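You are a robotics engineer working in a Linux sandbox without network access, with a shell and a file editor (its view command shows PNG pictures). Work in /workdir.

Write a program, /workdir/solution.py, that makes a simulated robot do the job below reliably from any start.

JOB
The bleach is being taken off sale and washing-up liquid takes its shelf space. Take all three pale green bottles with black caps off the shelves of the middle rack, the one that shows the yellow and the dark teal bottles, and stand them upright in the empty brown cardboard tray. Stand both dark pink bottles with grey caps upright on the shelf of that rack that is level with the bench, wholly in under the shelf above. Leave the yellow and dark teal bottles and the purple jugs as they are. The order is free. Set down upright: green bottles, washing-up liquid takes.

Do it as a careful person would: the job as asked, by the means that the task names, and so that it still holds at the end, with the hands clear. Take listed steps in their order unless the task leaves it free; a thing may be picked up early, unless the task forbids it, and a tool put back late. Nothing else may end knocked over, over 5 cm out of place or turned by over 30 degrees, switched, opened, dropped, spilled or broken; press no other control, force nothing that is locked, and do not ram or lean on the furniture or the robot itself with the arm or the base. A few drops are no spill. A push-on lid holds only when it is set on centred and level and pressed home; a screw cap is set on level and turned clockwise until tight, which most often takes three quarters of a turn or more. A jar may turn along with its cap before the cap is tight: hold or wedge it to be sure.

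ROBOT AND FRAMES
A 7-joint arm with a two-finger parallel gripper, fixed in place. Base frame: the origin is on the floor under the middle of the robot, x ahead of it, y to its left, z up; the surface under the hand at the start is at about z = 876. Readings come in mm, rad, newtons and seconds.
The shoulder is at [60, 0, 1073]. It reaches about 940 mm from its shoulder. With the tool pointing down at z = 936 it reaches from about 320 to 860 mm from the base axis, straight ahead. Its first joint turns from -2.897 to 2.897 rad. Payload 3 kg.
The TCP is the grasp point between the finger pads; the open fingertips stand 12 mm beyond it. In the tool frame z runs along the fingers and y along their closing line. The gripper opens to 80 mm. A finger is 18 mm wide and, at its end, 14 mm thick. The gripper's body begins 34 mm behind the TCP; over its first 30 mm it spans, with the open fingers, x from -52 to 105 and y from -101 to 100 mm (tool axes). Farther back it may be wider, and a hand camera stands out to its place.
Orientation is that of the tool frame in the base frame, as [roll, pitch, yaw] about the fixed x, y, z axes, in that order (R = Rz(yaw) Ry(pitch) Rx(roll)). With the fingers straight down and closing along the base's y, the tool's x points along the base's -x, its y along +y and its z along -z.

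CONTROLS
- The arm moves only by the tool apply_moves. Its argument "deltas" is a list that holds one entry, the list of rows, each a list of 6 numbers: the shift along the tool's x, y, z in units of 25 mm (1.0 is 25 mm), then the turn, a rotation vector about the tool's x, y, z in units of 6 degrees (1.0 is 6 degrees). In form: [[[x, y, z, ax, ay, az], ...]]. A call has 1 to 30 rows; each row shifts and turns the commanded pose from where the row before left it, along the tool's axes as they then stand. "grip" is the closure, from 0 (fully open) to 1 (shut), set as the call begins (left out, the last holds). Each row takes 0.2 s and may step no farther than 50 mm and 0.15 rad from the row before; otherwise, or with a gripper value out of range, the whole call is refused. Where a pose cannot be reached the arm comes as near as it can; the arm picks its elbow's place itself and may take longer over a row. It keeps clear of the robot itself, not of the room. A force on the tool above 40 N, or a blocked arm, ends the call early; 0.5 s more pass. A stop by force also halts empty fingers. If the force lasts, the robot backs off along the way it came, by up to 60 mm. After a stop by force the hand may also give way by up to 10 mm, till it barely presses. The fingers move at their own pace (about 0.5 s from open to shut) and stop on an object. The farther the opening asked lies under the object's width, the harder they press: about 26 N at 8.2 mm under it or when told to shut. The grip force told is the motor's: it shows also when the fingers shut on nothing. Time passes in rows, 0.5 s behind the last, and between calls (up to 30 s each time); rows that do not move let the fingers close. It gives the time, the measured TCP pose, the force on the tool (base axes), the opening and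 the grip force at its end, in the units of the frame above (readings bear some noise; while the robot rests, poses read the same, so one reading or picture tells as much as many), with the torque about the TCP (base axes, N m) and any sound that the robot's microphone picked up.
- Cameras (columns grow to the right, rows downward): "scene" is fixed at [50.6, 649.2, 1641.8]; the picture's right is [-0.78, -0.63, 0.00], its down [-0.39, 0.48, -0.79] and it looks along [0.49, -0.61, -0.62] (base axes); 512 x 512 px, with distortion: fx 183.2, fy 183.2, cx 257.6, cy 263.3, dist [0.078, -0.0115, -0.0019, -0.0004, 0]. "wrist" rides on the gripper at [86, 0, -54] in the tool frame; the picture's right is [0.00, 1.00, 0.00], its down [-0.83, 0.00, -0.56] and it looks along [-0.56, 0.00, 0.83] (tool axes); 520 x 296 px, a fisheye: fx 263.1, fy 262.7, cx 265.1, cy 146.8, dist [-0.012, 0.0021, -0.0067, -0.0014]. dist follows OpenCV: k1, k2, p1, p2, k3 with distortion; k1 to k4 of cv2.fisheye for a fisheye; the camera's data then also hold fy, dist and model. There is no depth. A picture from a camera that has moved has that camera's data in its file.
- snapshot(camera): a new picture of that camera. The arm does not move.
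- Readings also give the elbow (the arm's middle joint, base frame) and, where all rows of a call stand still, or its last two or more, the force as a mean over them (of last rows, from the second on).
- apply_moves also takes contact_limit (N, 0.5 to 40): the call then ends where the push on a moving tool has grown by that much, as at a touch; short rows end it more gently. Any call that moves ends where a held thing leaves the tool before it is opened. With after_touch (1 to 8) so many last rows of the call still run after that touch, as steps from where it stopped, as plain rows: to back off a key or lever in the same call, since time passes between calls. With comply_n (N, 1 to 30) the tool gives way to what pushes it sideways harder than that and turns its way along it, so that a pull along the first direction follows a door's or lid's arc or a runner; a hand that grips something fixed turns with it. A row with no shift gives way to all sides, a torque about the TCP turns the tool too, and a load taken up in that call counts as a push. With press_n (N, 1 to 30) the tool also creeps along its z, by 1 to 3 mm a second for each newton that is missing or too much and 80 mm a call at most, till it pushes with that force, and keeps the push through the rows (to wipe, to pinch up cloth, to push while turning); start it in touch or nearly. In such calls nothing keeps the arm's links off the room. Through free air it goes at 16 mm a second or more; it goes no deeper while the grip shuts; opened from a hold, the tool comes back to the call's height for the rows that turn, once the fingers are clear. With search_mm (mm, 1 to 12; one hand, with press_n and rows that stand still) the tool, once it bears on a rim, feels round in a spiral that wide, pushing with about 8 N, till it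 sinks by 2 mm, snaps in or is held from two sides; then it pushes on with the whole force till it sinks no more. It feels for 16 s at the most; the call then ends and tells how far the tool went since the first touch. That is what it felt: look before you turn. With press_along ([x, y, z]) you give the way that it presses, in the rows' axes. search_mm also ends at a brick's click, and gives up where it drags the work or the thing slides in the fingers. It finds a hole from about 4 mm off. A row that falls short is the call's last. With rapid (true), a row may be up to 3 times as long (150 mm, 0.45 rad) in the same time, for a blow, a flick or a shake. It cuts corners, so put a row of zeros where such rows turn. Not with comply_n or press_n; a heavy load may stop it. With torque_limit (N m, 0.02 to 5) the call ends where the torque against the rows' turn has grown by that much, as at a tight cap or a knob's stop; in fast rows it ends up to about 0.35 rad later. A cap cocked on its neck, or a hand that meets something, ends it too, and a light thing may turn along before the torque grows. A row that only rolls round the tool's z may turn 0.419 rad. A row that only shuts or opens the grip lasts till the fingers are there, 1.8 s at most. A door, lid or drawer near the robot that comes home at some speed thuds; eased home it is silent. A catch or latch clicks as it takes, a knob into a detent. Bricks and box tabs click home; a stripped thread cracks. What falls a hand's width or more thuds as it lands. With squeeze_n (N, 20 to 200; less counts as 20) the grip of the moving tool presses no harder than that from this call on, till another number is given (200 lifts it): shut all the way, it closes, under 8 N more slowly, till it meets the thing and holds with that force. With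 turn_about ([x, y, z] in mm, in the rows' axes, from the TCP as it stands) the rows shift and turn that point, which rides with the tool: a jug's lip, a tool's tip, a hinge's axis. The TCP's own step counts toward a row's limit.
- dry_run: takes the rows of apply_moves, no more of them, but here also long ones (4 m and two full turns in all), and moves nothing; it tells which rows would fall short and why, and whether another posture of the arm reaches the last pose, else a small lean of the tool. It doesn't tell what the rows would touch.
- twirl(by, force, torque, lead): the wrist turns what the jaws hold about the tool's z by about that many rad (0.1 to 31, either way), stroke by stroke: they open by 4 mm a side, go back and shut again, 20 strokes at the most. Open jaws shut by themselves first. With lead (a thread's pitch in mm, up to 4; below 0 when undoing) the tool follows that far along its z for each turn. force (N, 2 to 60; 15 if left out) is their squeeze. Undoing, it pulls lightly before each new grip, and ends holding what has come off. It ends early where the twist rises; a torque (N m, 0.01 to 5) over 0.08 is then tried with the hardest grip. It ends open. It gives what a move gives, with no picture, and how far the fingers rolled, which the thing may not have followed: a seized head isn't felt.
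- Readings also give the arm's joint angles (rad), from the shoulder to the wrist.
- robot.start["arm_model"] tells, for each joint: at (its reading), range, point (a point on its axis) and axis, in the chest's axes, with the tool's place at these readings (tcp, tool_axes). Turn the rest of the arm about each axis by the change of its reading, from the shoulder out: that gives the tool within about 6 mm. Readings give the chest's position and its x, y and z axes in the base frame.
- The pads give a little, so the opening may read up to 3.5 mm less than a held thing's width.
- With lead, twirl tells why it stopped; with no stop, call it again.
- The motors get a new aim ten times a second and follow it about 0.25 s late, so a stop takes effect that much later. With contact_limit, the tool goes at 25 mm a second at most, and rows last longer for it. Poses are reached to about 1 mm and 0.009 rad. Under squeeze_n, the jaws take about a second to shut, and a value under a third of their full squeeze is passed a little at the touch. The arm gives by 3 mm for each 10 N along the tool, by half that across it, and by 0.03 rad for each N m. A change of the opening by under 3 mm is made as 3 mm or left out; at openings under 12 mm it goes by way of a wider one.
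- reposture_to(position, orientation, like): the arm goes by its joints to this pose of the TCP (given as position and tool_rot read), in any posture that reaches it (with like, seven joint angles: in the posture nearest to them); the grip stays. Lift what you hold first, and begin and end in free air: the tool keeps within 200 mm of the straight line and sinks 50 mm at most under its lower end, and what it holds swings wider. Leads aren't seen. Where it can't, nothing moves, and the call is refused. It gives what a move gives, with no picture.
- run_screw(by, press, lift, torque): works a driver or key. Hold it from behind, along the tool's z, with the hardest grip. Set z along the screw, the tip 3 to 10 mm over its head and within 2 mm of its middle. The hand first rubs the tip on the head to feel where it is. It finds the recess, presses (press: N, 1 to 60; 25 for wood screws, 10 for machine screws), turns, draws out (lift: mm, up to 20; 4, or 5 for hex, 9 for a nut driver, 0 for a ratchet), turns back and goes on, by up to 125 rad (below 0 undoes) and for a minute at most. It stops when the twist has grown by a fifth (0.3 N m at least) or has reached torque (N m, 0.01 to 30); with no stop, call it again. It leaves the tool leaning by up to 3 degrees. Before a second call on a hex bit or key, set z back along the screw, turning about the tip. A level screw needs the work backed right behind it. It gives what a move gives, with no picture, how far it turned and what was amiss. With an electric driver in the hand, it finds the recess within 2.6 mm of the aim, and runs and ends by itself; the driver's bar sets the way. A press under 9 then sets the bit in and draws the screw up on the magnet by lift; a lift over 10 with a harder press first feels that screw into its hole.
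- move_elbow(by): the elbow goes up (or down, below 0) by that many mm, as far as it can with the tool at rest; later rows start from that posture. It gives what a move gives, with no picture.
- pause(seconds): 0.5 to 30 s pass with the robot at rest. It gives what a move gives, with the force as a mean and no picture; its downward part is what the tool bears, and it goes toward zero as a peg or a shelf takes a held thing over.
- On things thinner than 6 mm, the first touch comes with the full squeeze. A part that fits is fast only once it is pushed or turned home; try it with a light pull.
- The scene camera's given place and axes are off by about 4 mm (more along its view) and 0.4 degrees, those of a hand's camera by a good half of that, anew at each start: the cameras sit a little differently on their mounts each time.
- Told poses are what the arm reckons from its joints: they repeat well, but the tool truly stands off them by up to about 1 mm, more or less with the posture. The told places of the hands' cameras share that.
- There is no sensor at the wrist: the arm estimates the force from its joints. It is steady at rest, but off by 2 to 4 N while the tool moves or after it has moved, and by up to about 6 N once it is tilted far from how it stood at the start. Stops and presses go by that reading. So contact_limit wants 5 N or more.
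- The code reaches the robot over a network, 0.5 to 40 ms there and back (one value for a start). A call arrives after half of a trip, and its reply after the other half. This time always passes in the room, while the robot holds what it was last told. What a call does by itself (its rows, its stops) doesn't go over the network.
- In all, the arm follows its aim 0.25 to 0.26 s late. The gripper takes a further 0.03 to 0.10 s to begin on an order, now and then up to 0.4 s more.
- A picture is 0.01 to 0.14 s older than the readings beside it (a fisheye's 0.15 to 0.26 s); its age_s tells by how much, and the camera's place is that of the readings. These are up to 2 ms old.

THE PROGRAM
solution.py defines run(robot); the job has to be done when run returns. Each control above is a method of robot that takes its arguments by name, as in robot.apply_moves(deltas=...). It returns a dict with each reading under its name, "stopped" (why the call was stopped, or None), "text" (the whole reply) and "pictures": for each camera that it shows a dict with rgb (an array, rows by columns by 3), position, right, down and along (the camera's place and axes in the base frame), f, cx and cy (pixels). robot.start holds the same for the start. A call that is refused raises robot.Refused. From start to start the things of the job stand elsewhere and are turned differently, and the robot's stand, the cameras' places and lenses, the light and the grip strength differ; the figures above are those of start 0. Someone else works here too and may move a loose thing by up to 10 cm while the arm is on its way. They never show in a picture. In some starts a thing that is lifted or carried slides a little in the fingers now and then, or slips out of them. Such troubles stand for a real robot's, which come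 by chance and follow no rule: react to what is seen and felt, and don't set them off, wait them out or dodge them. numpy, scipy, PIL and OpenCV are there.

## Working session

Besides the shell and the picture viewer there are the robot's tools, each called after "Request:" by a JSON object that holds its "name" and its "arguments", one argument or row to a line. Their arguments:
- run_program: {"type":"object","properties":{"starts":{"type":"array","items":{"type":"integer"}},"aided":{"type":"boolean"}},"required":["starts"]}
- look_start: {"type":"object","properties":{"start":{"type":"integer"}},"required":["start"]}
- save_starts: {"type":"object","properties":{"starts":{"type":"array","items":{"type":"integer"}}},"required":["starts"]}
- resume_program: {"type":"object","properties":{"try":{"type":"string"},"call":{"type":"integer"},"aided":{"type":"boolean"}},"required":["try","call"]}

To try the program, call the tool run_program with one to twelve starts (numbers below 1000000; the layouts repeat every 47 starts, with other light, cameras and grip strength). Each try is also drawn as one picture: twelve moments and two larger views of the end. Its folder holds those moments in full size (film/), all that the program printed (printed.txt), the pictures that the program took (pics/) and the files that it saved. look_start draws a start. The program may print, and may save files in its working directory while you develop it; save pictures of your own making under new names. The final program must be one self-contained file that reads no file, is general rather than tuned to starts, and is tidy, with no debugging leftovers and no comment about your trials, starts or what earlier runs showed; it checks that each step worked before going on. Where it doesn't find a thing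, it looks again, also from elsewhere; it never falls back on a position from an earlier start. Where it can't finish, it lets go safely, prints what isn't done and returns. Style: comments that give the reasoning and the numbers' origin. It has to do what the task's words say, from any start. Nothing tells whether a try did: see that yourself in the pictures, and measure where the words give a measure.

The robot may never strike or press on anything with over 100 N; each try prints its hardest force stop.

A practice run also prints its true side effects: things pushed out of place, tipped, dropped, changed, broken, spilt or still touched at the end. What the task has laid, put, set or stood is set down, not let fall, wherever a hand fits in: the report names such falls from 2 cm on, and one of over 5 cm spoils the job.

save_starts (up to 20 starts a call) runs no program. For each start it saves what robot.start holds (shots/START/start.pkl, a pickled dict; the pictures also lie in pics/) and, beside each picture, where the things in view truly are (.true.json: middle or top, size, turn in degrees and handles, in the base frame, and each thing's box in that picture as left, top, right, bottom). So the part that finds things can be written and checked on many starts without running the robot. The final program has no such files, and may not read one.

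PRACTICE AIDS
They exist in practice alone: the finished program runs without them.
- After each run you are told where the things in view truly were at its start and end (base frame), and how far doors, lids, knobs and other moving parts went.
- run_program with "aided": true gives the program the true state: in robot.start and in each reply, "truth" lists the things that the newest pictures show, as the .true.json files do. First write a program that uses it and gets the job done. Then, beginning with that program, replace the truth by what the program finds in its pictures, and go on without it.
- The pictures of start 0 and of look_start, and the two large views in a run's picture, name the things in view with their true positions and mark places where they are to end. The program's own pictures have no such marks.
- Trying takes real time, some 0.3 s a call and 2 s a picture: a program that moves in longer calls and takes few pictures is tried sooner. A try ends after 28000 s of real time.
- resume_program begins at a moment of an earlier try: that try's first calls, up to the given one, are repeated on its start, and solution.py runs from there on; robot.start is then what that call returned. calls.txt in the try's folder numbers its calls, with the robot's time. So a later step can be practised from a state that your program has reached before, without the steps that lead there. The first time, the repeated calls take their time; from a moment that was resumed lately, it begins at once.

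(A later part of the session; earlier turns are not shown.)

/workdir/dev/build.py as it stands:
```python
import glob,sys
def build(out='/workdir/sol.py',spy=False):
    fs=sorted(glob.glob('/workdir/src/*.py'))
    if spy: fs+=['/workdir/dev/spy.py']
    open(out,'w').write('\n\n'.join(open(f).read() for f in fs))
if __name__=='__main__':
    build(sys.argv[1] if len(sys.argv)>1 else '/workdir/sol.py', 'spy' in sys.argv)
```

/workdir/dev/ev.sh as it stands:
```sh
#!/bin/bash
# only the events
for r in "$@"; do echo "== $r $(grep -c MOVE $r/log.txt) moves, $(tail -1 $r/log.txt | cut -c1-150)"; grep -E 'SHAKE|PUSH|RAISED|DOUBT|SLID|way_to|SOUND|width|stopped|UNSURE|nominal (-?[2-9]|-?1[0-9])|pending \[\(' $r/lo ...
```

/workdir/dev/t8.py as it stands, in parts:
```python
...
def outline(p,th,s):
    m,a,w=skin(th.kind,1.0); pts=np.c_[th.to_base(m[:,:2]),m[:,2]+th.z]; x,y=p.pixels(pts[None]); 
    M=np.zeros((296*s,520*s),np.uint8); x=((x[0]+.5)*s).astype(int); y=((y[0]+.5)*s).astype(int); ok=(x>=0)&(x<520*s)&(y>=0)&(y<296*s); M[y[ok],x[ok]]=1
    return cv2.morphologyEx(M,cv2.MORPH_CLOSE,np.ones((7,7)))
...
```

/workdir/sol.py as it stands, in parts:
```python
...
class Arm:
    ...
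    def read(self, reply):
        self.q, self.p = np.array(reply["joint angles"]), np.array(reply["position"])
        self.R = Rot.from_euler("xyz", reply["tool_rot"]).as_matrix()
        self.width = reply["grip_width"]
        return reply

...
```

Request:
{"name": "run_program", "arguments": {
  "starts": [127,128,129,130,101,103,108,110],
  "aided": true
}}

```text
start 127: the program ran to its end; ended at 712 s after 426 calls; force stops 0; side effects: none; picture: runs/033_start127/film.png
truly, at the start (base frame, mm): bleach bottle middle [909.0, 339.0, 976.0], turned -92.0 degrees; tray top [277.0, 263.0, 880.0], turned 134.0 degrees; bleach bottle middle [639.0, 702.0, 976.0], turned -40.0 degrees; bleach bottle middle [629.0, 494.0, 1350.0], turned -152.0 degrees; washing-up liquid bottle middle [743.0, -28.0, 982.0], turned 114.0 degrees; centre rack third shelf top [597.0, 617.0, 876.0], turned -45.0 degrees; washing-up liquid bottle middle [0.0, 713.0, 982.0], turned -171.0 degrees; sponge middle [562.0, 265.0, 892.0]; price card middle [757.0, 185.0, 1215.0], turned -45.0 degrees; washing-up liquid cap middle [743.0, -28.0, 1084.0], turned 114.0 degrees; floor cleaner cap middle [632.0, 424.0, 1115.0], turned -53.0 degrees; bleach tray middle [277.0, 263.0, 906.0], turned 134.0 degrees; floor cleaner jug middle [635.0, 420.0, 997.0], turned -53.0 degrees; floor cleaner jug middle [750.0, 278.0, 1371.0], turned -53.0 degrees; spray bottle trigger middle [861.0, -34.0, 1101.0], turned to -0.0 degrees (shut 0.0, open 20.0)
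truly, at the end (base frame, mm): bleach bottle middle [314.0, 295.0, 980.0], turned 127.0 degrees; bleach bottle middle [243.0, 229.0, 980.0], turned 27.0 degrees; bleach bottle middle [313.0, 158.0, 980.0], turned -86.0 degrees; washing-up liquid bottle middle [733.0, 330.0, 982.0], turned -87.0 degrees; centre rack third shelf top [597.0, 617.0, 876.0], turned -45.0 degrees; washing-up liquid bottle middle [492.0, 579.0, 983.0], turned 111.0 degrees; price card middle [685.0, 258.0, 1583.0], turned -45.0 degrees; floor cleaner cap middle [747.0, 283.0, 1489.0], turned -53.0 degrees; floor cleaner jug middle [750.0, 278.0, 1371.0], turned -53.0 degrees; lavender washing powder box middle [745.0, 250.0, 1713.0], turned -45.0 degrees; lemon washing powder box middle [630.0, 361.0, 1713.0], turned -44.0 degrees; price card middle [757.0, 185.0, 1215.0], turned -45.0 degrees; lemon washing powder box middle [523.0, 472.0, 1713.0], turned -45.0 degrees; floor cleaner cap middle [894.0, 428.0, 1489.0], turned -49.0 degrees; floor cleaner jug middle [898.0, 424.0, 1371.0], turned -49.0 degrees; floor cleaner cap middle [757.0, 581.0, 1489.0], turned -49.0 degrees
truly, parts that move: spray bottle trigger turns from 0 (shut) to 20 (open) degrees: -0 at the start, -0 to -0 on the way, -0 at the end
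Done: all five bottles are seen in their places.

start 128: the program ran to its end; ended at 591 s after 363 calls; force stops 0; side effects: none; picture: runs/033_start128/film.png
truly, at the start (base frame, mm): bleach bottle middle [460.0, -672.0, 976.0], turned 8.0 degrees; tray top [460.0, -51.0, 880.0], turned -4.0 degrees; bleach bottle middle [644.0, -401.0, 976.0], turned -12.0 degrees; bleach bottle middle [554.0, -438.0, 1350.0], turned -111.0 degrees; washing-up liquid bottle middle [79.0, -506.0, 982.0], turned -36.0 degrees; centre rack third shelf top [688.0, -385.0, 876.0], turned -135.0 degrees; washing-up liquid bottle middle [721.0, 63.0, 982.0], turned 91.0 degrees; price card middle [328.0, -473.0, 1583.0], turned -135.0 degrees; floor cleaner cap middle [354.0, -534.0, 1489.0], turned -143.0 degrees; floor cleaner jug middle [349.0, -538.0, 1371.0], turned -143.0 degrees; lavender washing powder box middle [320.0, -532.0, 1713.0], turned -135.0 degrees; lemon washing powder box middle [432.0, -418.0, 1713.0], turned -134.0 degrees; price card middle [256.0, -545.0, 1215.0], turned -135.0 degrees; bleach cap middle [554.0, -438.0, 1446.0], turned -111.0 degrees
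truly, at the end (base frame, mm): bleach bottle middle [348.0, -84.0, 980.0], turned 111.0 degrees; tray top [460.0, -51.0, 880.0], turned -4.0 degrees; bleach bottle middle [552.0, -101.0, 980.0], turned -31.0 degrees; bleach bottle middle [455.0, -103.0, 980.0], turned -22.0 degrees; washing-up liquid bottle middle [402.0, -523.0, 982.0], turned -9.0 degrees; centre rack third shelf top [688.0, -385.0, 876.0], turned -135.0 degrees; washing-up liquid bottle middle [612.0, -311.0, 983.0], turned 16.0 degrees; price card middle [328.0, -473.0, 1583.0], turned -135.0 degrees; floor cleaner cap middle [354.0, -534.0, 1489.0], turned -143.0 degrees; floor cleaner jug middle [349.0, -538.0, 1371.0], turned -143.0 degrees; lavender washing powder box middle [320.0, -532.0, 1713.0], turned -135.0 degrees; lemon washing powder box middle [432.0, -418.0, 1713.0], turned -134.0 degrees; price card middle [256.0, -545.0, 1215.0], turned -135.0 degrees; lemon washing powder box middle [542.0, -310.0, 1713.0], turned -135.0 degrees; floor cleaner cap middle [499.0, -682.0, 1489.0], turned -139.0 degrees; floor cleaner jug middle [494.0, -686.0, 1371.0], turned -139.0 degrees
truly, parts that move: spray bottle trigger turns from 0 (shut) to 20 (open) degrees: -0 at the start, -0 to -0 on the way, -0 at the end
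Done: all five bottles are seen in their places.

start 129: the program ran to its end; ended at 688 s after 403 calls; force stops 0; side effects: none; picture: runs/033_start129/film.png
truly, at the start (base frame, mm): bleach bottle middle [818.0, -151.0, 976.0], turned 132.0 degrees; tray top [300.0, 262.0, 880.0], turned 62.0 degrees; bleach bottle middle [798.0, 137.0, 976.0], turned 48.0 degrees; bleach bottle middle [748.0, 124.0, 1350.0], turned 70.0 degrees; washing-up liquid bottle middle [293.0, -430.0, 982.0], turned -13.0 degrees; centre rack third shelf top [759.0, 214.0, 876.0], turned -90.0 degrees; washing-up liquid bottle middle [437.0, 686.0, 982.0], turned 5.0 degrees; price card middle [566.0, -102.0, 1583.0], turned -90.0 degrees; floor cleaner cap middle [628.0, -128.0, 1489.0], turned -98.0 degrees; floor cleaner jug middle [627.0, -134.0, 1371.0], turned -98.0 degrees; lemon washing powder box middle [601.0, 10.0, 1713.0], turned -89.0 degrees; lemon washing powder box middle [603.0, 164.0, 1713.0], turned -90.0 degrees; bathroom cleaner cap middle [631.0, 316.0, 1475.0], turned -88.0 degrees; lavender washing powder box middle [603.0, -150.0, 1713.0], turned -91.0 degrees; bathroom cleaner bottle middle [631.0, 316.0, 1363.0], turned -88.0 degrees; price card middle [566.0, -205.0, 1215.0], turned -90.0 degrees
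truly, at the end (base frame, mm): bleach bottle middle [295.0, 367.0, 980.0], turned 56.0 degrees; tray top [300.0, 262.0, 880.0], turned 62.0 degrees; bleach bottle middle [385.0, 327.0, 980.0], turned -8.0 degrees; bleach bottle middle [349.0, 242.0, 980.0], turned 155.0 degrees; washing-up liquid bottle middle [648.0, -88.0, 982.0], turned -62.0 degrees; centre rack third shelf top [759.0, 214.0, 876.0], turned -90.0 degrees; washing-up liquid bottle middle [655.0, 216.0, 983.0], turned -22.0 degrees; price card middle [566.0, -102.0, 1583.0], turned -90.0 degrees; floor cleaner cap middle [628.0, -128.0, 1489.0], turned -98.0 degrees; floor cleaner jug middle [627.0, -134.0, 1371.0], turned -98.0 degrees; lavender washing powder box middle [603.0, -150.0, 1713.0], turned -91.0 degrees; lemon washing powder box middle [601.0, 10.0, 1713.0], turned -89.0 degrees; price card middle [566.0, -205.0, 1215.0], turned -90.0 degrees; lemon washing powder box middle [603.0, 164.0, 1713.0], turned -90.0 degrees; floor cleaner cap middle [835.0, -130.0, 1489.0], turned -94.0 degrees; floor cleaner jug middle [835.0, -136.0, 1371.0], turned -94.0 degrees
truly, parts that move: spray bottle trigger turns from 0 (shut) to 20 (open) degrees: -0 at the start, -0 to -0 on the way, -0 at the end
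Done: all five bottles are seen in their places.

start 130: the program ran to its end; ended at 1158 s after 629 calls; force stops 0; side effects: none; picture: runs/033_start130/film.png
truly, at the start (base frame, mm): bleach bottle middle [638.0, -658.0, 976.0], turned -40.0 degrees; tray top [463.0, -36.0, 880.0], turned 65.0 degrees; bleach bottle middle [653.0, -507.0, 976.0], turned 157.0 degrees; bleach bottle middle [747.0, -385.0, 1350.0], turned -86.0 degrees; washing-up liquid bottle middle [126.0, -455.0, 982.0], turned -94.0 degrees; centre rack third shelf top [759.0, -385.0, 876.0], turned -135.0 degrees; washing-up liquid bottle middle [812.0, 176.0, 982.0], turned -49.0 degrees; price card middle [399.0, -473.0, 1583.0], turned -135.0 degrees; lemon washing powder box middle [613.0, -310.0, 1713.0], turned -135.0 degrees; lemon washing powder box middle [503.0, -418.0, 1713.0], turned -134.0 degrees; bathroom cleaner cap middle [741.0, -222.0, 1475.0], turned -133.0 degrees; floor cleaner cap middle [424.0, -535.0, 1489.0], turned -143.0 degrees
truly, at the end (base frame, mm): bleach bottle middle [421.0, -16.0, 980.0], turned 58.0 degrees; tray top [463.0, -36.0, 880.0], turned 65.0 degrees; bleach bottle middle [548.0, 32.0, 980.0], turned 27.0 degrees; bleach bottle middle [381.0, -107.0, 980.0], turned 30.0 degrees; washing-up liquid bottle middle [471.0, -521.0, 982.0], turned 15.0 degrees; centre rack third shelf top [759.0, -385.0, 876.0], turned -135.0 degrees; washing-up liquid bottle middle [682.0, -309.0, 983.0], turned -95.0 degrees; price card middle [399.0, -473.0, 1583.0], turned -135.0 degrees; floor cleaner cap middle [424.0, -535.0, 1489.0], turned -143.0 degrees; floor cleaner jug middle [420.0, -538.0, 1371.0], turned -143.0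 degrees; lavender washing powder box middle [391.0, -532.0, 1713.0], turned -135.0 degrees; lemon washing powder box middle [503.0, -418.0, 1713.0], turned -134.0 degrees; price card middle [327.0, -545.0, 1215.0], turned -135.0 degrees; lemon washing powder box middle [613.0, -310.0, 1713.0], turned -135.0 degrees; floor cleaner cap middle [569.0, -682.0, 1489.0], turned -139.0 degrees; floor cleaner jug middle [565.0, -686.0, 1371.0], turned -139.0 degrees
truly, parts that move: spray bottle trigger turns from 0 (shut) to 20 (open) degrees: -0 at the start, -0 to -0 on the way, -0 at the end
Looking again: something seems to have been moved.
Done: all five bottles are seen in their places.

start 101: the program ran to its end; ended at 577 s after 360 calls; force stops 0; side effects: none; picture: runs/033_start101/film.png
truly, at the start (base frame, mm): bleach bottle middle [897.0, -286.0, 976.0], turned -91.0 degrees; tray top [553.0, 17.0, 880.0], turned 2.0 degrees; bleach bottle middle [800.0, 24.0, 976.0], turned -172.0 degrees; bleach bottle middle [760.0, -98.0, 1350.0], turned -28.0 degrees; washing-up liquid bottle middle [379.0, -296.0, 982.0], turned -88.0 degrees; centre rack third shelf top [909.0, 64.0, 876.0], turned -90.0 degrees; washing-up liquid bottle middle [507.0, 192.0, 982.0], turned -13.0 degrees; washing-up liquid cap middle [507.0, 192.0, 1084.0], turned -13.0 degrees
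truly, at the end (base frame, mm): bleach bottle middle [654.0, -29.0, 980.0], turned -47.0 degrees; tray top [553.0, 17.0, 880.0], turned 2.0 degrees; bleach bottle middle [553.0, -28.0, 980.0], turned 172.0 degrees; bleach bottle middle [649.0, 70.0, 980.0], turned -54.0 degrees; washing-up liquid bottle middle [801.0, 114.0, 982.0], turned -167.0 degrees; centre rack third shelf top [909.0, 64.0, 876.0], turned -90.0 degrees; washing-up liquid bottle middle [800.0, -236.0, 982.0], turned -74.0 degrees; price card middle [716.0, -252.0, 1583.0], turned -90.0 degrees; floor cleaner cap middle [778.0, -278.0, 1489.0], turned -98.0 degrees; floor cleaner jug middle [777.0, -284.0, 1371.0], turned -98.0 degrees; lavender washing powder box middle [753.0, -300.0, 1713.0], turned -91.0 degrees; lemon washing powder box middle [751.0, -140.0, 1713.0], turned -89.0 degrees; price card middle [716.0, -355.0, 1215.0], turned -90.0 degrees; lemon washing powder box middle [753.0, 14.0, 1713.0], turned -90.0 degrees; floor cleaner cap middle [985.0, -280.0, 1489.0], turned -94.0 degrees; floor cleaner jug middle [985.0, -286.0, 1371.0], turned -94.0 degrees
truly, parts that move: spray bottle trigger turns from 0 (shut) to 20 (open) degrees: -0 at the start, -0 to -0 on the way, -0 at the end
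Done: all five bottles are seen in their places.

start 103: the program ran to its end; ended at 570 s after 371 calls; force stops 0; side effects: none; picture: runs/033_start103/film.png
truly, at the start (base frame, mm): bleach bottle middle [797.0, -305.0, 976.0], turned -31.0 degrees; tray top [526.0, -13.0, 880.0], turned 170.0 degrees; bleach bottle middle [752.0, 91.0, 976.0], turned 100.0 degrees; bleach bottle middle [825.0, 26.0, 1350.0], turned -68.0 degrees; washing-up liquid bottle middle [415.0, -622.0, 982.0], turned 50.0 degrees; centre rack third shelf top [858.0, 15.0, 876.0], turned -90.0 degrees; washing-up liquid bottle middle [581.0, 453.0, 982.0], turned 145.0 degrees; price card middle [666.0, -302.0, 1583.0], turned -90.0 degrees; bathroom cleaner cap middle [731.0, 116.0, 1475.0], turned -88.0 degrees; floor cleaner cap middle [728.0, -328.0, 1489.0], turned -98.0 degrees; lemon washing powder box middle [703.0, -36.0, 1713.0], turned -90.0 degrees; lemon washing powder box middle [701.0, -190.0, 1713.0], turned -89.0 degrees; floor cleaner jug middle [727.0, -333.0, 1371.0], turned -98.0 degrees; bathroom cleaner bottle middle [731.0, 116.0, 1363.0], turned -88.0 degrees; bleach cap middle [825.0, 26.0, 1446.0], turned -68.0 degrees; lemon washing powder box middle [701.0, 118.0, 1713.0], turned -90.0 degrees
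truly, at the end (base frame, mm): bleach bottle middle [533.0, 33.0, 980.0], turned 19.0 degrees; tray top [526.0, -13.0, 880.0], turned 170.0 degrees; bleach bottle middle [609.0, -83.0, 980.0], turned 115.0 degrees; bleach bottle middle [422.0, -39.0, 980.0], turned -4.0 degrees; washing-up liquid bottle middle [754.0, -284.0, 982.0], turned 56.0 degrees; centre rack third shelf top [858.0, 15.0, 876.0], turned -90.0 degrees; washing-up liquid bottle middle [755.0, 88.0, 982.0], turned 116.0 degrees; price card middle [666.0, -302.0, 1583.0], turned -90.0 degrees; floor cleaner cap middle [728.0, -328.0, 1489.0], turned -98.0 degrees; floor cleaner jug middle [727.0, -333.0, 1371.0], turned -98.0 degrees; lavender washing powder box middle [703.0, -350.0, 1713.0], turned -90.0 degrees; lemon washing powder box middle [701.0, -190.0, 1713.0], turned -89.0 degrees; price card middle [666.0, -405.0, 1215.0], turned -90.0 degrees; lemon washing powder box middle [703.0, -36.0, 1713.0], turned -90.0 degrees; floor cleaner cap middle [935.0, -330.0, 1489.0], turned -94.0 degrees; floor cleaner jug middle [935.0, -335.0, 1371.0], turned -94.0 degrees
truly, parts that move: spray bottle trigger turns from 0 (shut) to 20 (open) degrees: -0 at the start, -0 to -0 on the way, -0 at the end
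Done: all five bottles are seen in their places.

start 108: the program ran to its end; ended at 564 s after 354 calls; force stops 0; side effects: none; picture: runs/033_start108/film.png
truly, at the start (base frame, mm): bleach bottle middle [754.0, 303.0, 976.0], turned 28.0 degrees; tray top [246.0, 441.0, 880.0], turned -170.0 degrees; bleach bottle middle [583.0, 540.0, 976.0], turned 48.0 degrees; bleach bottle middle [507.0, 521.0, 1350.0], turned -22.0 degrees; washing-up liquid bottle middle [711.0, 74.0, 982.0], turned -2.0 degrees; centre rack third shelf top [597.0, 618.0, 876.0], turned -45.0 degrees; washing-up liquid bottle middle [15.0, 569.0, 982.0], turned 30.0 degrees; price card middle [308.0, 635.0, 1583.0], turned -45.0 degrees; toilet cleaner cap middle [316.0, 705.0, 1444.0], turned -48.0 degrees; bathroom cleaner cap middle [434.0, 599.0, 1475.0], turned -43.0 degrees
truly, at the end (base frame, mm): bleach bottle middle [251.0, 395.0, 980.0], turned 81.0 degrees; bleach bottle middle [140.0, 471.0, 980.0], turned 88.0 degrees; bleach bottle middle [345.0, 411.0, 980.0], turned 22.0 degrees; washing-up liquid bottle middle [739.0, 333.0, 982.0], turned 19.0 degrees; centre rack third shelf top [597.0, 618.0, 876.0], turned -45.0 degrees; washing-up liquid bottle middle [484.0, 576.0, 982.0], turned -91.0 degrees; price card middle [685.0, 258.0, 1583.0], turned -45.0 degrees; floor cleaner cap middle [747.0, 283.0, 1489.0], turned -53.0 degrees; floor cleaner jug middle [750.0, 279.0, 1371.0], turned -53.0 degrees; lavender washing powder box middle [744.0, 250.0, 1713.0], turned -45.0 degrees; lemon washing powder box middle [630.0, 362.0, 1713.0], turned -44.0 degrees; price card middle [757.0, 185.0, 1215.0], turned -45.0 degrees; lemon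 washing powder box middle [522.0, 472.0, 1713.0], turned -45.0 degrees; floor cleaner cap middle [894.0, 428.0, 1489.0], turned -49.0 degrees; floor cleaner jug middle [898.0, 424.0, 1371.0], turned -49.0 degrees; floor cleaner cap middle [756.0, 582.0, 1489.0], turned -49.0 degrees
truly, parts that move: spray bottle trigger turns from 0 (shut) to 20 (open) degrees: -0 at the start, -0 to -0 on the way, -0 at the end
Done: all five bottles are seen in their places.

start 110: the program ran to its end; ended at 597 s after 365 calls; force stops 0; side effects: none; picture: runs/033_start110/film.png
truly, at the start (base frame, mm): bleach bottle middle [525.0, -726.0, 976.0], turned 25.0 degrees; tray top [573.0, 30.0, 880.0], turned 58.0 degrees; bleach bottle middle [783.0, -301.0, 976.0], turned 68.0 degrees; bleach bottle middle [639.0, -344.0, 1350.0], turned 177.0 degrees; washing-up liquid bottle middle [287.0, -363.0, 982.0], turned -172.0 degrees; centre rack third shelf top [759.0, -314.0, 876.0], turned -135.0 degrees; washing-up liquid bottle middle [786.0, 394.0, 982.0], turned -153.0 degrees; price card middle [399.0, -402.0, 1583.0], turned -135.0 degrees; lemon washing powder box middle [503.0, -347.0, 1713.0], turned -134.0 degrees; lemon washing powder box middle [613.0, -240.0, 1713.0], turned -135.0 degrees; floor cleaner cap middle [424.0, -464.0, 1489.0], turned -143.0 degrees; bleach cap middle [639.0, -344.0, 1446.0], turned 177.0 degrees; bathroom cleaner cap middle [741.0, -152.0, 1475.0], turned -133.0 degrees; floor cleaner jug middle [420.0, -467.0, 1371.0], turned -143.0 degrees; lavender washing powder box middle [391.0, -462.0, 1713.0], turned -135.0 degrees; bathroom cleaner bottle middle [741.0, -152.0, 1363.0], turned -133.0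 degrees
truly, at the end (base frame, mm): bleach bottle middle [604.0, 11.0, 980.0], turned 61.0 degrees; bleach bottle middle [530.0, 56.0, 980.0], turned 48.0 degrees; bleach bottle middle [479.0, -25.0, 980.0], turned -115.0 degrees; washing-up liquid bottle middle [467.0, -442.0, 982.0], turned 169.0 degrees; centre rack third shelf top [759.0, -314.0, 876.0], turned -135.0 degrees; washing-up liquid bottle middle [720.0, -204.0, 983.0], turned 172.0 degrees; price card middle [399.0, -402.0, 1583.0], turned -135.0 degrees; floor cleaner cap middle [424.0, -464.0, 1489.0], turned -143.0 degrees; floor cleaner jug middle [420.0, -467.0, 1371.0], turned -143.0 degrees; lavender washing powder box middle [391.0, -462.0, 1713.0], turned -135.0 degrees; lemon washing powder box middle [503.0, -347.0, 1713.0], turned -134.0 degrees; price card middle [327.0, -474.0, 1215.0], turned -135.0 degrees; lemon washing powder box middle [613.0, -240.0, 1713.0], turned -135.0 degrees; floor cleaner cap middle [569.0, -612.0, 1489.0], turned -139.0 degrees; floor cleaner jug middle [565.0, -615.0, 1371.0], turned -139.0 degrees; floor cleaner cap middle [723.0, -474.0, 1489.0], turned -139.0 degrees
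truly, parts that move: spray bottle trigger turns from 0 (shut) to 20 (open) degrees: -0 at the start, -0 to -0 on the way, -0 at the end; print key slides from 0 (shut) to 4 (open) mm: -0 at the start, -0 to -0 on the way, -0 at the end
Done: all five bottles are seen in their places.
```

```bash
cd /workdir && dev/ev.sh runs/033_*; grep -E 'MOVE|stock' runs/033_start130/log.txt | cut -c1-170
```

```text
== runs/033_start101 6 moves,  577.3 PRINT Done: all five bottles are seen in their places.
 344.3 RAISED follow Strayed the arm cannot keep to its path at [-174.   27.] 1135.6 F [-1.9  0.1  0.6]
== runs/033_start103 5 moves,  569.6 PRINT Done: all five bottles are seen in their places.
== runs/033_start108 5 moves,  563.6 PRINT Done: all five bottles are seen in their places.
== runs/033_start110 5 moves,  596.6 PRINT Done: all five bottles are seen in their places.
 200.6    SLID [-6.  2. -3.] tilt 0 w 37.1 at [-139.  120.] 1079.7
== runs/033_start127 6 moves,  711.9 PRINT Done: all five bottles are seen in their places.
 506.6 way_to 1 None cpu 1.2
 506.6 way_to 1 None cpu 1.4
 506.6 way_to 12 None cpu 2.3
 506.6 way_to 8 [-260. -420.] cpu 1.4
== runs/033_start128 5 moves,  590.8 PRINT Done: all five bottles are seen in their places.
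== runs/033_start129 5 moves,  688.2 PRINT Done: all five bottles are seen in their places.
 414.5 RAISED follow Strayed the arm cannot keep to its path at [ 21. 134.] 1132.2 F [ 0.7  2.3 -6.6]
 414.5 way_to 1 [85.  0.] cpu 0.9
== runs/033_start130 6 moves, 1157.5 PRINT Done: all five bottles are seen in their places.
 226.7 RAISED follow Strayed the arm cannot keep to its path at [ 252. -399.] 1091.3 F [-2.2 -1.  -4.5]
 226.7 way_to 1 [-309.   20.] cpu 2.7
 299.6 PUSH [ 202. -162.] stroke [ 175. -221.] [ 199. -155.] yaw 86.0 len 163 cpu 17.6
 344.2 DOUBT wrist 37  tcp [ 297. -270.] 960.7 about [ 202. -162.] now []
 360.7 RAISED reach Trouble something seems to have been moved at [-308.   19.] 1078.5 F [ 1.8 -0.1 -0.6]
 453.4 PUSH [ 205. -162.] stroke [ 178. -220.] [ 202. -154.] yaw 86.0 len 221 cpu 21.1
 747.1 RAISED follow Strayed the arm cannot keep to its path at [-119.  151.] 1426.1 F [ 0.7  0.2 -4.7]
 747.1 way_to 1 [-253.  145.] cpu 0.5
 969.1 RAISED follow Strayed the arm cannot keep to its path at [-206. -485.] 1088.7 F [ 0.2 -3.9 -1.5]
  43.5 stock 8 pics up to 8 cpu 4.1 robot [-617. -267.] yaw -45.2 goods 0 cards [(-477, -363, 1250), (27, 141, 1250), (315, 425, 1250), (-481, -103, 1613), (75, 277, 1613
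  87.0 stock 15 pics up to 15 cpu 16.2 robot [-617. -266.] yaw -45.1 goods 13 cards [(-477, -363, 1250), (315, 425, 1250), (-469, -259, 1613), (159, 277, 1613)] clutter [
 104.6 MOVE green [ 299. -279.] 876.0 -> [-309.   20.] up [-0.98, -0.0, -0.17] len 217 437 cpu 81.8
 395.2 stock 4 pics up to 41 cpu 1.9 robot [-618. -269.] yaw -45.2 goods 0 cards [(-477, -363, 1250), (315, 425, 1250), (-469, -259, 1613), (159, 277, 1613)] clutter [(-3
 441.2 stock 11 pics up to 48 cpu 10.9 robot [-618. -264.] yaw -45.0 goods 13 cards [(-477, -363, 1250), (315, 425, 1250), (-465, -259, 1613), (159, 277, 1613)] clutter [
 609.9 stock 4 pics up to 63 cpu 1.9 robot [-619. -267.] yaw -45.0 goods 0 cards [(-477, -363, 1250), (315, 425, 1250), (-465, -259, 1613), (159, 277, 1613)] clutter [(-3
 653.6 stock 11 pics up to 70 cpu 11.3 robot [-618. -264.] yaw -45.0 goods 13 cards [(-477, -363, 1250), (315, 429, 1250), (-465, -259, 1613), (163, 277, 1613)] clutter [
 666.1 MOVE green [ 218. -108.] 876.0 -> [-253.  145.] up [-0.98, -0.0, -0.17] len 127 175 cpu 10.8
 775.7 MOVE green [183.  -8.] 1250.0 -> [-274.  -70.] up [-0.98, -0.0, -0.17] len 97 83 cpu 2.0
 845.7 MOVE pink [-168.  435.] 876.0 -> [85. -0.] up [-0.93, 0.0, -0.37] len 97 93 cpu 4.8
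 928.5 MOVE pink [-207. -498.] 876.0 -> [  85. -300.] up [-1.0, -0.0, -0.07] len 187 232 cpu 5.2
 970.2 MOVE pink [-207. -498.] 876.0 -> [  85. -300.] up [-1.0, -0.0, -0.07] len 157 189 cpu 6.0
1104.7 stock 4 pics up to 144 cpu 1.4 robot [-619. -267.] yaw -45.2 goods 0 cards [(-477, -363, 1250), (315, 429, 1250), (-465, -259, 1613), (163, 277, 1613)] clutter [(-
1146.2 stock 11 pics up to 151 cpu 10.3 robot [-618. -263.] yaw -45.0 goods 13 cards [(-477, -363, 1250), (319, 433, 1250), (-449, -259, 1613), (163, 277, 1613)] clutter 
```

```bash
cd /workdir && cat src/c_plan.py; sed -n 90,206p src/d1_picture.py
```

```text
# ------------------------------------------------------------------ planning
RNG = np.random.default_rng(0)
Q_WEIGHT = np.array([1.0, 1.0, 0.8, 0.8, 0.45, 0.45, 0.3])  # by how far each joint swings the arm
PLAIN = np.array([0, 0, 0.03, 0, 0.01, 0, 0])  # a slight liking for an untwisted upper arm and forearm
SOFT = 11.0  # mm; the cost of nearness falls by a factor e over this


def nearness(space, q, R, P, margin=-np.inf):
    """Cost of each posture for being near things (steeply so within margin) or joint ends: value, slope and
    curvature (Gauss-Newton)."""
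    n, d, slope = space.contacts(R, P, 4 * SOFT)
    steep = np.exp(-np.maximum(d, -5) / SOFT)
    r = steep * (1 + np.maximum(-5 - d, 0) / SOFT) - np.exp(-4) + 0.5 * np.maximum(margin - d, 0)
    dr = -(steep / SOFT + 0.5 * (d < margin))[:, None] * slope
    over = 5 * (q - np.clip(q, Q_MIN + Q_SPARE + 0.17, Q_MAX - Q_SPARE - 0.17))
    cost, g, H = (over ** 2).sum(1), 5 * over, 25.0 * (over != 0)[:, None] * np.eye(7)
    np.add.at(cost, n, r * r)
    np.add.at(g, n, r[:, None] * dr)
    np.add.at(H, n, dr[:, :, None] * dr[:, None])
    return cost, g, H


def aim_error(R, P, points, axes, any_yaw):
    """The tool's miss (mm) from these points and axes, and its slope by the joints."""
    turn = np.cross(UP, (R[:, 7] @ axes[:, 2, :, None])[..., 0])
    slope = jacobian(R, P)
    if any_yaw:
        slope[:, 5] = 0
    else:
        off = R[:, 7] @ axes.transpose(0, 2, 1)
        turn[:, 2] = np.arctan2(off[:, 1, 0] - off[:, 0, 1], off[:, 0, 0] + off[:, 1, 1])
    return np.concatenate([P[:, 7] - points, LEVER * turn], 1), slope


def postures_at(space, points, axes, any_yaw=True, tries=60, keep=6):
    """For each aim (a point and tool axes, which may turn about the vertical) the roomiest few postures that
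    reach it. Returns them with their clearance and the number of their aim."""
    points, axes = np.broadcast_arrays(np.reshape(points, (-1, 3, 1)), np.reshape(axes, (-1, 3, 3)))
    points = points[..., 0]
    aim = np.repeat(np.arange(len(points)), tries)
    q = RNG.uniform(Q_MIN, Q_MAX, (len(aim), 7))
    q[:, 0] = np.arctan2(points[aim, 1], points[aim, 0] - SHOULDER[0]) + RNG.uniform(-1.3, 1.3, len(aim))
    q[:, 1], q[:, 3] = RNG.uniform(-1.0, 1.5, len(aim)), RNG.uniform(0.6, 2.6, len(aim))

    def stepped(step, limit):
        step = step * limit / np.maximum(limit, np.abs(step).max(1, keepdims=True))
        return np.clip(q + step, Q_MIN + Q_SPARE, Q_MAX - Q_SPARE)

    for _ in range(25):
        error, slope = aim_error(*frames(q), points[aim], axes[aim], any_yaw)
        q = stepped(least_step(slope, -error, 10.0), 0.5)
    good = (norm(error) < 60) & ((frames(q)[0][:, 7, 2] * axes[aim, 2]).sum(1) > 0)
    q, aim = q[good], aim[good]
    # From there each posture slides, with the TCP in place, to where it has the most room. Those that have become
    # alike or stay stuck in something are dropped on the way.
    for turn in range(29):
        if len(q) == 0:
            return q, np.zeros(0), aim
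        R, P = frames(q)
        error, slope = aim_error(R, P, points[aim], axes[aim], any_yaw)
        cost, g, H = nearness(space, q, R, P)
        cost, g = cost + (PLAIN * q * q).sum(1), g + PLAIN * q
        St = slope.transpose(0, 2, 1)
        step = -np.linalg.solve(H + St @ slope + 1.5 * np.eye(7), g[..., None] + St @ error[..., None])[..., 0]
        if turn < 28:
            q = stepped(step, 0.3 if turn < 16 else 0.1 if turn < 24 else 0.01)
        if turn in (3, 9, 28):
            most = {3: tries // 3, 9: max(keep, tries // 6), 28: keep}[turn]
            chosen = [[] for _ in points]
            for i in np.argsort(cost + 0.2 * (error ** 2).sum(1)):
                own = chosen[aim[i]]
                if len(own) < most and (turn < 28 or norm(error[i]) < 1.0) and (
                        not own or norm((q[own] - q[i]) * Q_WEIGHT).min() > 0.3):
                    own.append(i)
            chosen = np.array(sum(chosen, []), int)
            q, aim = q[chosen], aim[chosen]
    return q, space.gap(q), aim


STEP = 0.022  # weighted rad between a path's postures: 15 mm or so at the hand


def respace(path, step=STEP):
    along = np.concatenate([[0], np.cumsum(norm(np.diff(path, axis=0) * Q_WEIGHT) + 1e-9)])
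    at = np.linspace(0, along[-1], max(4, int(along[-1] / step) + 2))
    return np.stack([np.interp(at, along, column) for column in path.T], 1)


def slide(space, q, targets, twists, margin, steps=12):
    """Branches from the postures q. Each heads for its target or, where it has a twist, shifts and turns the tool
    by it, and slides along whatever is in its way. Returns their postures and how many of each are free."""
    trail, count, alive = [], np.zeros(len(q), int), np.ones(len(q), bool)
    by_tool = norm(twists) > 0
    stiff = np.diag(Q_WEIGHT ** 2)
    for turn in range(steps + 1):
        R, P = frames(q)
        J = jacobian(R, P)
        n, d, slope = space.contacts(R, P, margin + 25)
        if turn:
            alive[n[d < margin]] = False
            alive &= norm((q - last) * Q_WEIGHT) > 0.1 * STEP
            count += alive
            trail.append(q)
        if turn == steps or not alive.any():
            break
        want = np.where(by_tool[:, None], least_step(J, twists, 20.0), targets - q)
        want *= np.minimum(1, 1.4 * STEP / (norm(want * Q_WEIGHT) + 1e-9))[:, None]
        H, g = np.tile(stiff, (len(q), 1, 1)), want @ stiff
        if space.up is not None:
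            lean, tip = np.cross(R[:, 7] @ space.up, UP)[:, :2], J[:, 3:5] / LEVER
            H, g = H + 300 * tip.transpose(0, 2, 1) @ tip, g + 300 * (lean[:, None] @ tip)[:, 0]
        step, held, stuck = want, np.zeros(len(n), bool), np.zeros(q.shape, bool)
        for _ in range(3):
            new = ~held & (d + (slope * step[n]).sum(1) < margin + 2)
            np.add.at(H, n[new], 1e-3 * slope[new, :, None] * slope[new, None])
            np.add.at(g, n[new], 1e-3 * slope[new] * np.minimum(margin + 2.5 - d[new, None], 3))
            held |= new
            stuck |= np.where(step < 0, q + step < Q_MIN + Q_SPARE, q + step > Q_MAX - Q_SPARE)
            step = np.linalg.solve(H + 1e3 * stuck[:, None] * np.eye(7), g[..., None])[..., 0]
        step *= np.minimum(1, 1.5 * STEP / (norm(step * Q_WEIGHT) + 1e-9))[:, None]
        last, q = q, np.clip(q + step, Q_MIN + Q_SPARE - 0.04, Q_MAX - Q_SPARE + 0.04)
    return np.stack(trail, 1), count


def search(space, starts, goals, margin, rounds):
    """A rough free path from one of the starts to one of the goals: two random trees that grow towards each
    other, a batch of branches at a time."""
    nodes = [starts, goals]
    ways = [[q[None] for q in ends] for ends in nodes]  # the path from its root to each node
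    places = [tool_pose(ends)[0] for ends in nodes]

    def nearest(side, q):
        a, b = nodes[side] * Q_WEIGHT, q * Q_WEIGHT
        square = (a * a).sum(1) - 2 * b @ a.T + (b * b).sum(1)[:, None]
        return square.argmin(1), square.min(1)

    for turn in range(rounds):
        side = turn % 2
        own, other = nodes[side], nodes[1 - side]
        # Some branches head for the other tree, some for anywhere ...
        lures = np.unique(np.r_[RNG.integers(len(other), size=30), np.arange(len(other))[-20:]])
        lures = lures[np.argsort(nearest(side, other[lures])[1])]
        lures = np.r_[lures[:3], RNG.choice(lures, 4)]
        anywhere = np.vstack([RNG.uniform(Q_MIN, Q_MAX, (3, 7)), RNG.choice(other, 4) + RNG.normal(0, 0.6, (4, 7))])
        targets = np.vstack([other[lures], anywhere])
        # ... and some shift and turn the hand from the tree's lonely ends, which is what gets out of narrows.
        picks = RNG.integers(len(own), size=40)
        picks = picks[np.argsort((norm(places[side][picks, None] - places[side]) < 60).sum(1))[:10]]
        twists = np.vstack([np.zeros((len(targets), 6)), RNG.normal(0, 1, (10, 6)) * [70, 70, 25, 10, 10, 35]])
        roots = np.r_[nearest(side, targets)[0], picks]
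        trails, count = slide(space, own[roots], np.vstack([targets, own[picks]]), twists, margin)
        for k in np.flatnonzero(count):
            way = np.vstack([ways[side][roots[k]], trails[k, :count[k]]])
            if k < len(lures) and norm((way[-1] - targets[k]) * Q_WEIGHT) < 0.6 * STEP:
                path = np.vstack([way, ways[1 - side][lures[k]][::-1]])
                return path[::-1] if side else path
            ways[side].append(way)
        nodes[side] = np.array([way[-1] for way in ways[side]])
        places[side] = tool_pose(nodes[side])[0]
    return None


def polish(space, path, margin, rounds=36):
    """Shorten the path and move it away from things. Where it is narrow it is also freed of elbow swings, which
    rows cannot command."""
    for turn in range(rounds):
        if turn % 9 == 0:
            path = respace(path)
        n = len(path)
        R, P = frames(path)
        J = jacobian(R, P)
        _, g, H = nearness(space, path, R, P, margin)
        g, H = 10 * STEP * g, 10 * STEP * H
        if space.up is not None:
            lean, slope = -np.cross(R[:, 7] @ space.up, UP)[:, :2], J[:, 3:5] / LEVER
            g += 3000 * (lean[:, None] @ slope)[:, 0]
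            H += 3000 * slope.transpose(0, 2, 1) @ slope
        if turn % 3 == 0:
            narrow = ndimage.maximum_filter1d(np.clip((32 - space.gap(path)) / 14, 0, 1), 7)
        swing = self_motion(J[1:] + J[:-1])
        link = (np.diag(Q_WEIGHT ** 2 + 0.1)
                + (1.5 + 25 * narrow[1:, None, None]) * swing[:, :, None] * swing[:, None]) / STEP
        pull = (link @ np.diff(path, axis=0)[..., None])[..., 0]
        g[1:] += pull
        g[:-1] -= pull
        H[1:] += link
        H[:-1] += link
        H += 0.25 * np.eye(7)
        H[[0, -1]] += 1e9 * np.eye(7)
        band = np.zeros((27, 7 * n))
        for i in range(7):
            for j in range(7):
                band[13 + i - j, j::7] = H[:, i, j]
                band[6 + i - j, 7 + j::7] = band[20 + i - j, j:-7:7] = -link[:, i, j]
        step = -solve_banded((13, 13), band, g.ravel()).reshape(n, 7)
        limit = 0.08 if turn < rounds - 6 else 0.015
        step *= min(0.8, limit / (norm(step * Q_WEIGHT).max() + 1e-9))
        path = path + step
    return path


def least_gap(space, path):
    """The clearance along a path; below zero if it runs into a joint's end."""
    spare = np.minimum(path - Q_MIN, Q_MAX - path)
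    if (spare < np.minimum(Q_SPARE - 0.05, spare[[0, -1]].min(0) - 0.01)).any():
        return -99.0
    return space.gap(respace(path, STEP / 3)).min()


def way_out(space, q):
    """A short path from posture q to where it has some room, for when something has turned out to be very near."""
    path = [q]
    while len(path) < 12 and space.gap(path[-1])[0] < 3:
        _, g, H = nearness(space, path[-1][None], *frames(path[-1]), 6)
        step = -np.linalg.solve(H[0] + 100 * np.diag(Q_WEIGHT ** 2), g[0])
        path.append(space.level(path[-1][None] + step * min(1, 0.3 * STEP / norm(step * Q_WEIGHT + 1e-9)))[0][0])


def find_path(space, starts, goals, rounds=150, wanted=8.0):
    """A smooth path with the wanted clearance if there is one, else with half of it; else None. Its ends may have
    less, but it gets no closer than they are."""
    starts, goals = np.atleast_2d(starts), np.atleast_2d(goals)
    if len(starts) == 0 or len(goals) == 0:
        return None
    if len(starts) == len(goals) == 1 and norm((starts - goals) * Q_WEIGHT) < STEP:
        return np.vstack([starts, goals])
    tight = min(space.gap(starts).max(), space.gap(goals).max()) - 1
    if tight < -3:
        return None
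    for margin in (wanted, wanted / 2):
        margin = min(margin, tight)
        rough = search(space, starts[space.gap(starts) > margin], goals[space.gap(goals) > margin], margin, rounds)
        if rough is not None:
            path = polish(space, rough, margin)
            if least_gap(space, path) > margin - 1.5:
                return path
    return None
    def depth(self, solids):
        """How far each ray runs before it meets one of the solids, each taken as an eight-sided prism."""
        depth = np.full(self.open.shape, FAR, np.float32)
        for one in solids:
            if one not in self.depths:
                x, y, yaw, hx, hy, r, foot, top = one
                middle, turns = np.array([x, y, (foot + top) / 2]), np.arange(4) * np.pi / 4
                some = np.flatnonzero(self.cone(middle, norm(np.array([hx, hy, (top - foot) / 2]))))
                sides = np.vstack([np.c_[unit(yaw + turns).T, np.zeros(4)], UP])
                half = np.r_[np.abs(unit(turns)).T @ [hx - r, hy - r] + r, (top - foot) / 2][:, None]
                rate = np.float32(sides) @ self.rays.reshape(-1, 3)[some].T + 1e-9
                at, span = np.float32(sides @ (middle - self.position))[:, None] / rate, np.float32(half) / np.abs(rate)
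                enter = (at - span).max(0)
                hit = (enter > 0) & (enter < (at + span).min(0))
                self.depths[one] = np.int32(some[hit]), enter[hit]
            some, enter = self.depths[one]
            depth.flat[some] = np.minimum(depth.flat[some], enter)
        return depth


def climb(score, start, steps, rounds):
    """The best place near start, and its score: a grid round the best so far, which shrinks once its middle wins."""
    grid = np.indices([3] * len(steps)).reshape(len(steps), -1).T - 1.0
    best, steps = np.array(start, float), np.array(steps, float)
    for _ in range(8 * rounds):
        values = score(best + grid * steps)
        if values.max() > values[len(grid) // 2]:
            best = best + grid[values.argmax()] * steps
            continue
        steps, rounds = steps / 2, rounds - 1
        if rounds == 0:
            break
    return best, values.max()


def peaks(score, size):
    """The indices of a map's local maxima, best first."""
    found = np.argwhere(score == ndimage.maximum_filter(score, size))
    return [tuple(i) for i in found[np.argsort(-score[tuple(found.T)])]]


def beside_edges(edges, span, count):
    """Points along straight edges (one end, other end, way to the brighter side): first all those on the brighter
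    side, then their partners."""
    first, last, across = np.array(edges, float).transpose(1, 0, 2)
    along = first[:, None] + np.linspace(0, 1, count)[:, None] * (last - first)[:, None]
    return np.stack([along + span * across[:, None], along - span * across[:, None]]).reshape(1, -1, 3)


def step_score(picture, layer, points):
    light = picture.sample(layer, points).reshape(len(points), 2, -1)
    return np.tanh(np.where(light.min(1) > 1, light[:, 0] - light[:, 1], 0) / 0.3).sum(1)


# The wrist camera's right, down and along in the tool's axes, and the edges between the open fingers' light metal
# and dark pads, on the side that faces it.
CAMERA_AXES = np.array([[0, 1, 0], [-0.8262, 0, -0.5634], [-0.5634, 0, 0.8262]])
FINGER_EDGES = [edge for s in (-1, 1) for edge in (((9, s * 51, 8.3), (9, s * 49.1, -3.8), (0, s, 0)),
                                                   ((9, s * 47.9, -6.3), (9, s * 39.6, -14.2), (0, s * 0.7, -0.7)))]


def mount_error(pictures):
    """Where the wrist camera truly sits, against its told place and in its own axes, from where it sees the fingers."""
    view, light = pictures[0], np.mean([picture.light for picture in pictures], 0)
    own = (beside_edges(FINGER_EDGES, 0.6, 16) - CAMERA_AT) @ CAMERA_AXES.T

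    def score(errors):
        return step_score(view, 1 + light / 3, view.position + (own - errors[:, None]) @ view.axes)

    errors = np.indices((17, 17, 7)).reshape(3, -1).T * [0.8, 0.8, 2] - [6.4, 6.4, 6]
    return climb(score, errors[score(errors).argmax()], [0.4, 0.4, 1], 3)[0]


# Straight edges of the rack and its bench in the rack's axes. The decks' lips are lighter than the shade under
# them, the floor and the wall than the steel, and where two racks' posts meet there is a dark seam.
BENCH_FRONT, BENCH_END = -397.0, -781.0
LEVEL_EDGES = [((0, -400, z), (0, 400, z), (0, 0, way)) for z, way in ((1218, 1), (1251, -1), (1582, 1))] + [
    ((u, -v, BENCH), (u, v, BENCH), (way, 0, 0))
    for u, v, way in ((BENCH_FRONT, 750, -1), (BENCH_FRONT, 400, -1), (2, 480, -1), (377, 480, 1))]
CROSS_EDGES = [((0, side * v, BENCH + 20), (0, side * v, 1330), (0, side * way, 0)) for side in (-1, 1)
               for v, way in ((496, 1), (535, -1), (541, 1))] + [
    ((BENCH_FRONT, BENCH_END, BENCH), (0, BENCH_END, BENCH), (0, -1, 0))]


def fit_rack(pictures):
    """The rack's front that lays its edges best on the pictures' edges, or None if none fits well. Poses are the
    rack's yaw and the base's u and v; the level edges give the first two, whatever the third."""
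    def score(poses, edges=LEVEL_EDGES + CROSS_EDGES, span=3, count=40):
        own = beside_edges(edges, span, count)
        u, v = own[..., 0] - poses[:, 1:2], own[..., 1] - poses[:, 2:3]
        c, s = np.cos(poses[:, :1]), np.sin(poses[:, :1])
        points = np.stack([c * u - s * v, s * u + c * v, own[..., 2] + 0 * u], -1)
        return sum(step_score(picture, picture.clear_light, points) for picture in pictures)

    grid = np.stack(np.meshgrid(np.radians(np.arange(-90, 90, 0.75)), np.arange(-900, -430, 5), 0), -1)[:, :, 0]
    rough = np.array([score(row, LEVEL_EDGES, 7, 24) for row in grid])
    fits = []
    for peak in peaks(rough, 3)[:30]:
        pose = climb(lambda p: score(np.c_[p, 0 * p[:, 0]], LEVEL_EDGES, 4), grid[peak][:2], [0.007, 3], 2)[0]
        poses = np.array([[*pose, v] for v in np.arange(-BAY, BAY, 3)])
        fits.append(climb(score, poses[score(poses, CROSS_EDGES, 3, 16).argmax()], [0.005, 3, 3], 2))
    (yaw, u, v), best = max(fits, key=lambda fit: fit[1])
    return Plan2D(Plan2D((0, 0), yaw).to_base([-u, -v]), yaw) if best > 200 else None


def refine_rack(pictures, rack):
    """The rack's front again, together with the camera's small turn on its mount. Turns count as mm at 500 mm."""
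    own = beside_edges(LEVEL_EDGES + CROSS_EDGES, 2.5, 80)[0]

    def misfit(x):
        points = Plan2D(rack.xy + x[:2], rack.yaw + x[2] / 500).point(*own.T)
        turned = [points - np.cross(x[3:] @ p.axes / 500, points - p.position - 100 * p.axes[2]) for p in pictures]
        return x[3:] @ x[3:] / 2 - sum(step_score(p, p.clear_light, at[None])[0] for p, at in zip(pictures, turned))

    x = minimize(misfit, np.zeros(6), method="Nelder-Mead",
                 options={"initial_simplex": 2 * np.eye(7, 6, -1), "xatol": 0.1, "fatol": 0.5}).x
    return Plan2D(rack.xy + x[:2], rack.yaw + x[2] / 500), x[3:] / 500
```

```bash
cd /workdir && python3 - <<'E'
p='src/a_arm.py'; s=open(p).read()
if not s.startswith('"""'):
    s='''"""Clear the green bottles off the middle rack into the tray and stand the pink ones on its bench-level shelf.

The wrist camera surveys bench and shelves; the rack is fitted to the pictures by its edges and each thing by its
coloured outline. Every move is planned for the whole arm in that scene, watched by both cameras on the way, and ends
with the bottle felt down onto its place. Any doubt leads to a new survey, and the last survey checks the result.
Lengths are in mm and angles in rad, in the base frame unless said otherwise.
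"""
'''+s
    open(p,'w').write(s)
E
python3 dev/build.py solution.py && python3 dev/build.py sol.py && python3 -c "import ast;ast.parse(open('/workdir/solution.py').read())" && awk 'length>120{print FILENAME": "FNR}' solution.py; grep -n -i -E 'truth|pickle|open\(|debug|trial|start [0-9]' solution.py; wc solution.py; md5sum solution.py
```

```text
 1703 12695 92346 solution.py
2f5299dba98c246d70282604bd351033  solution.py
```

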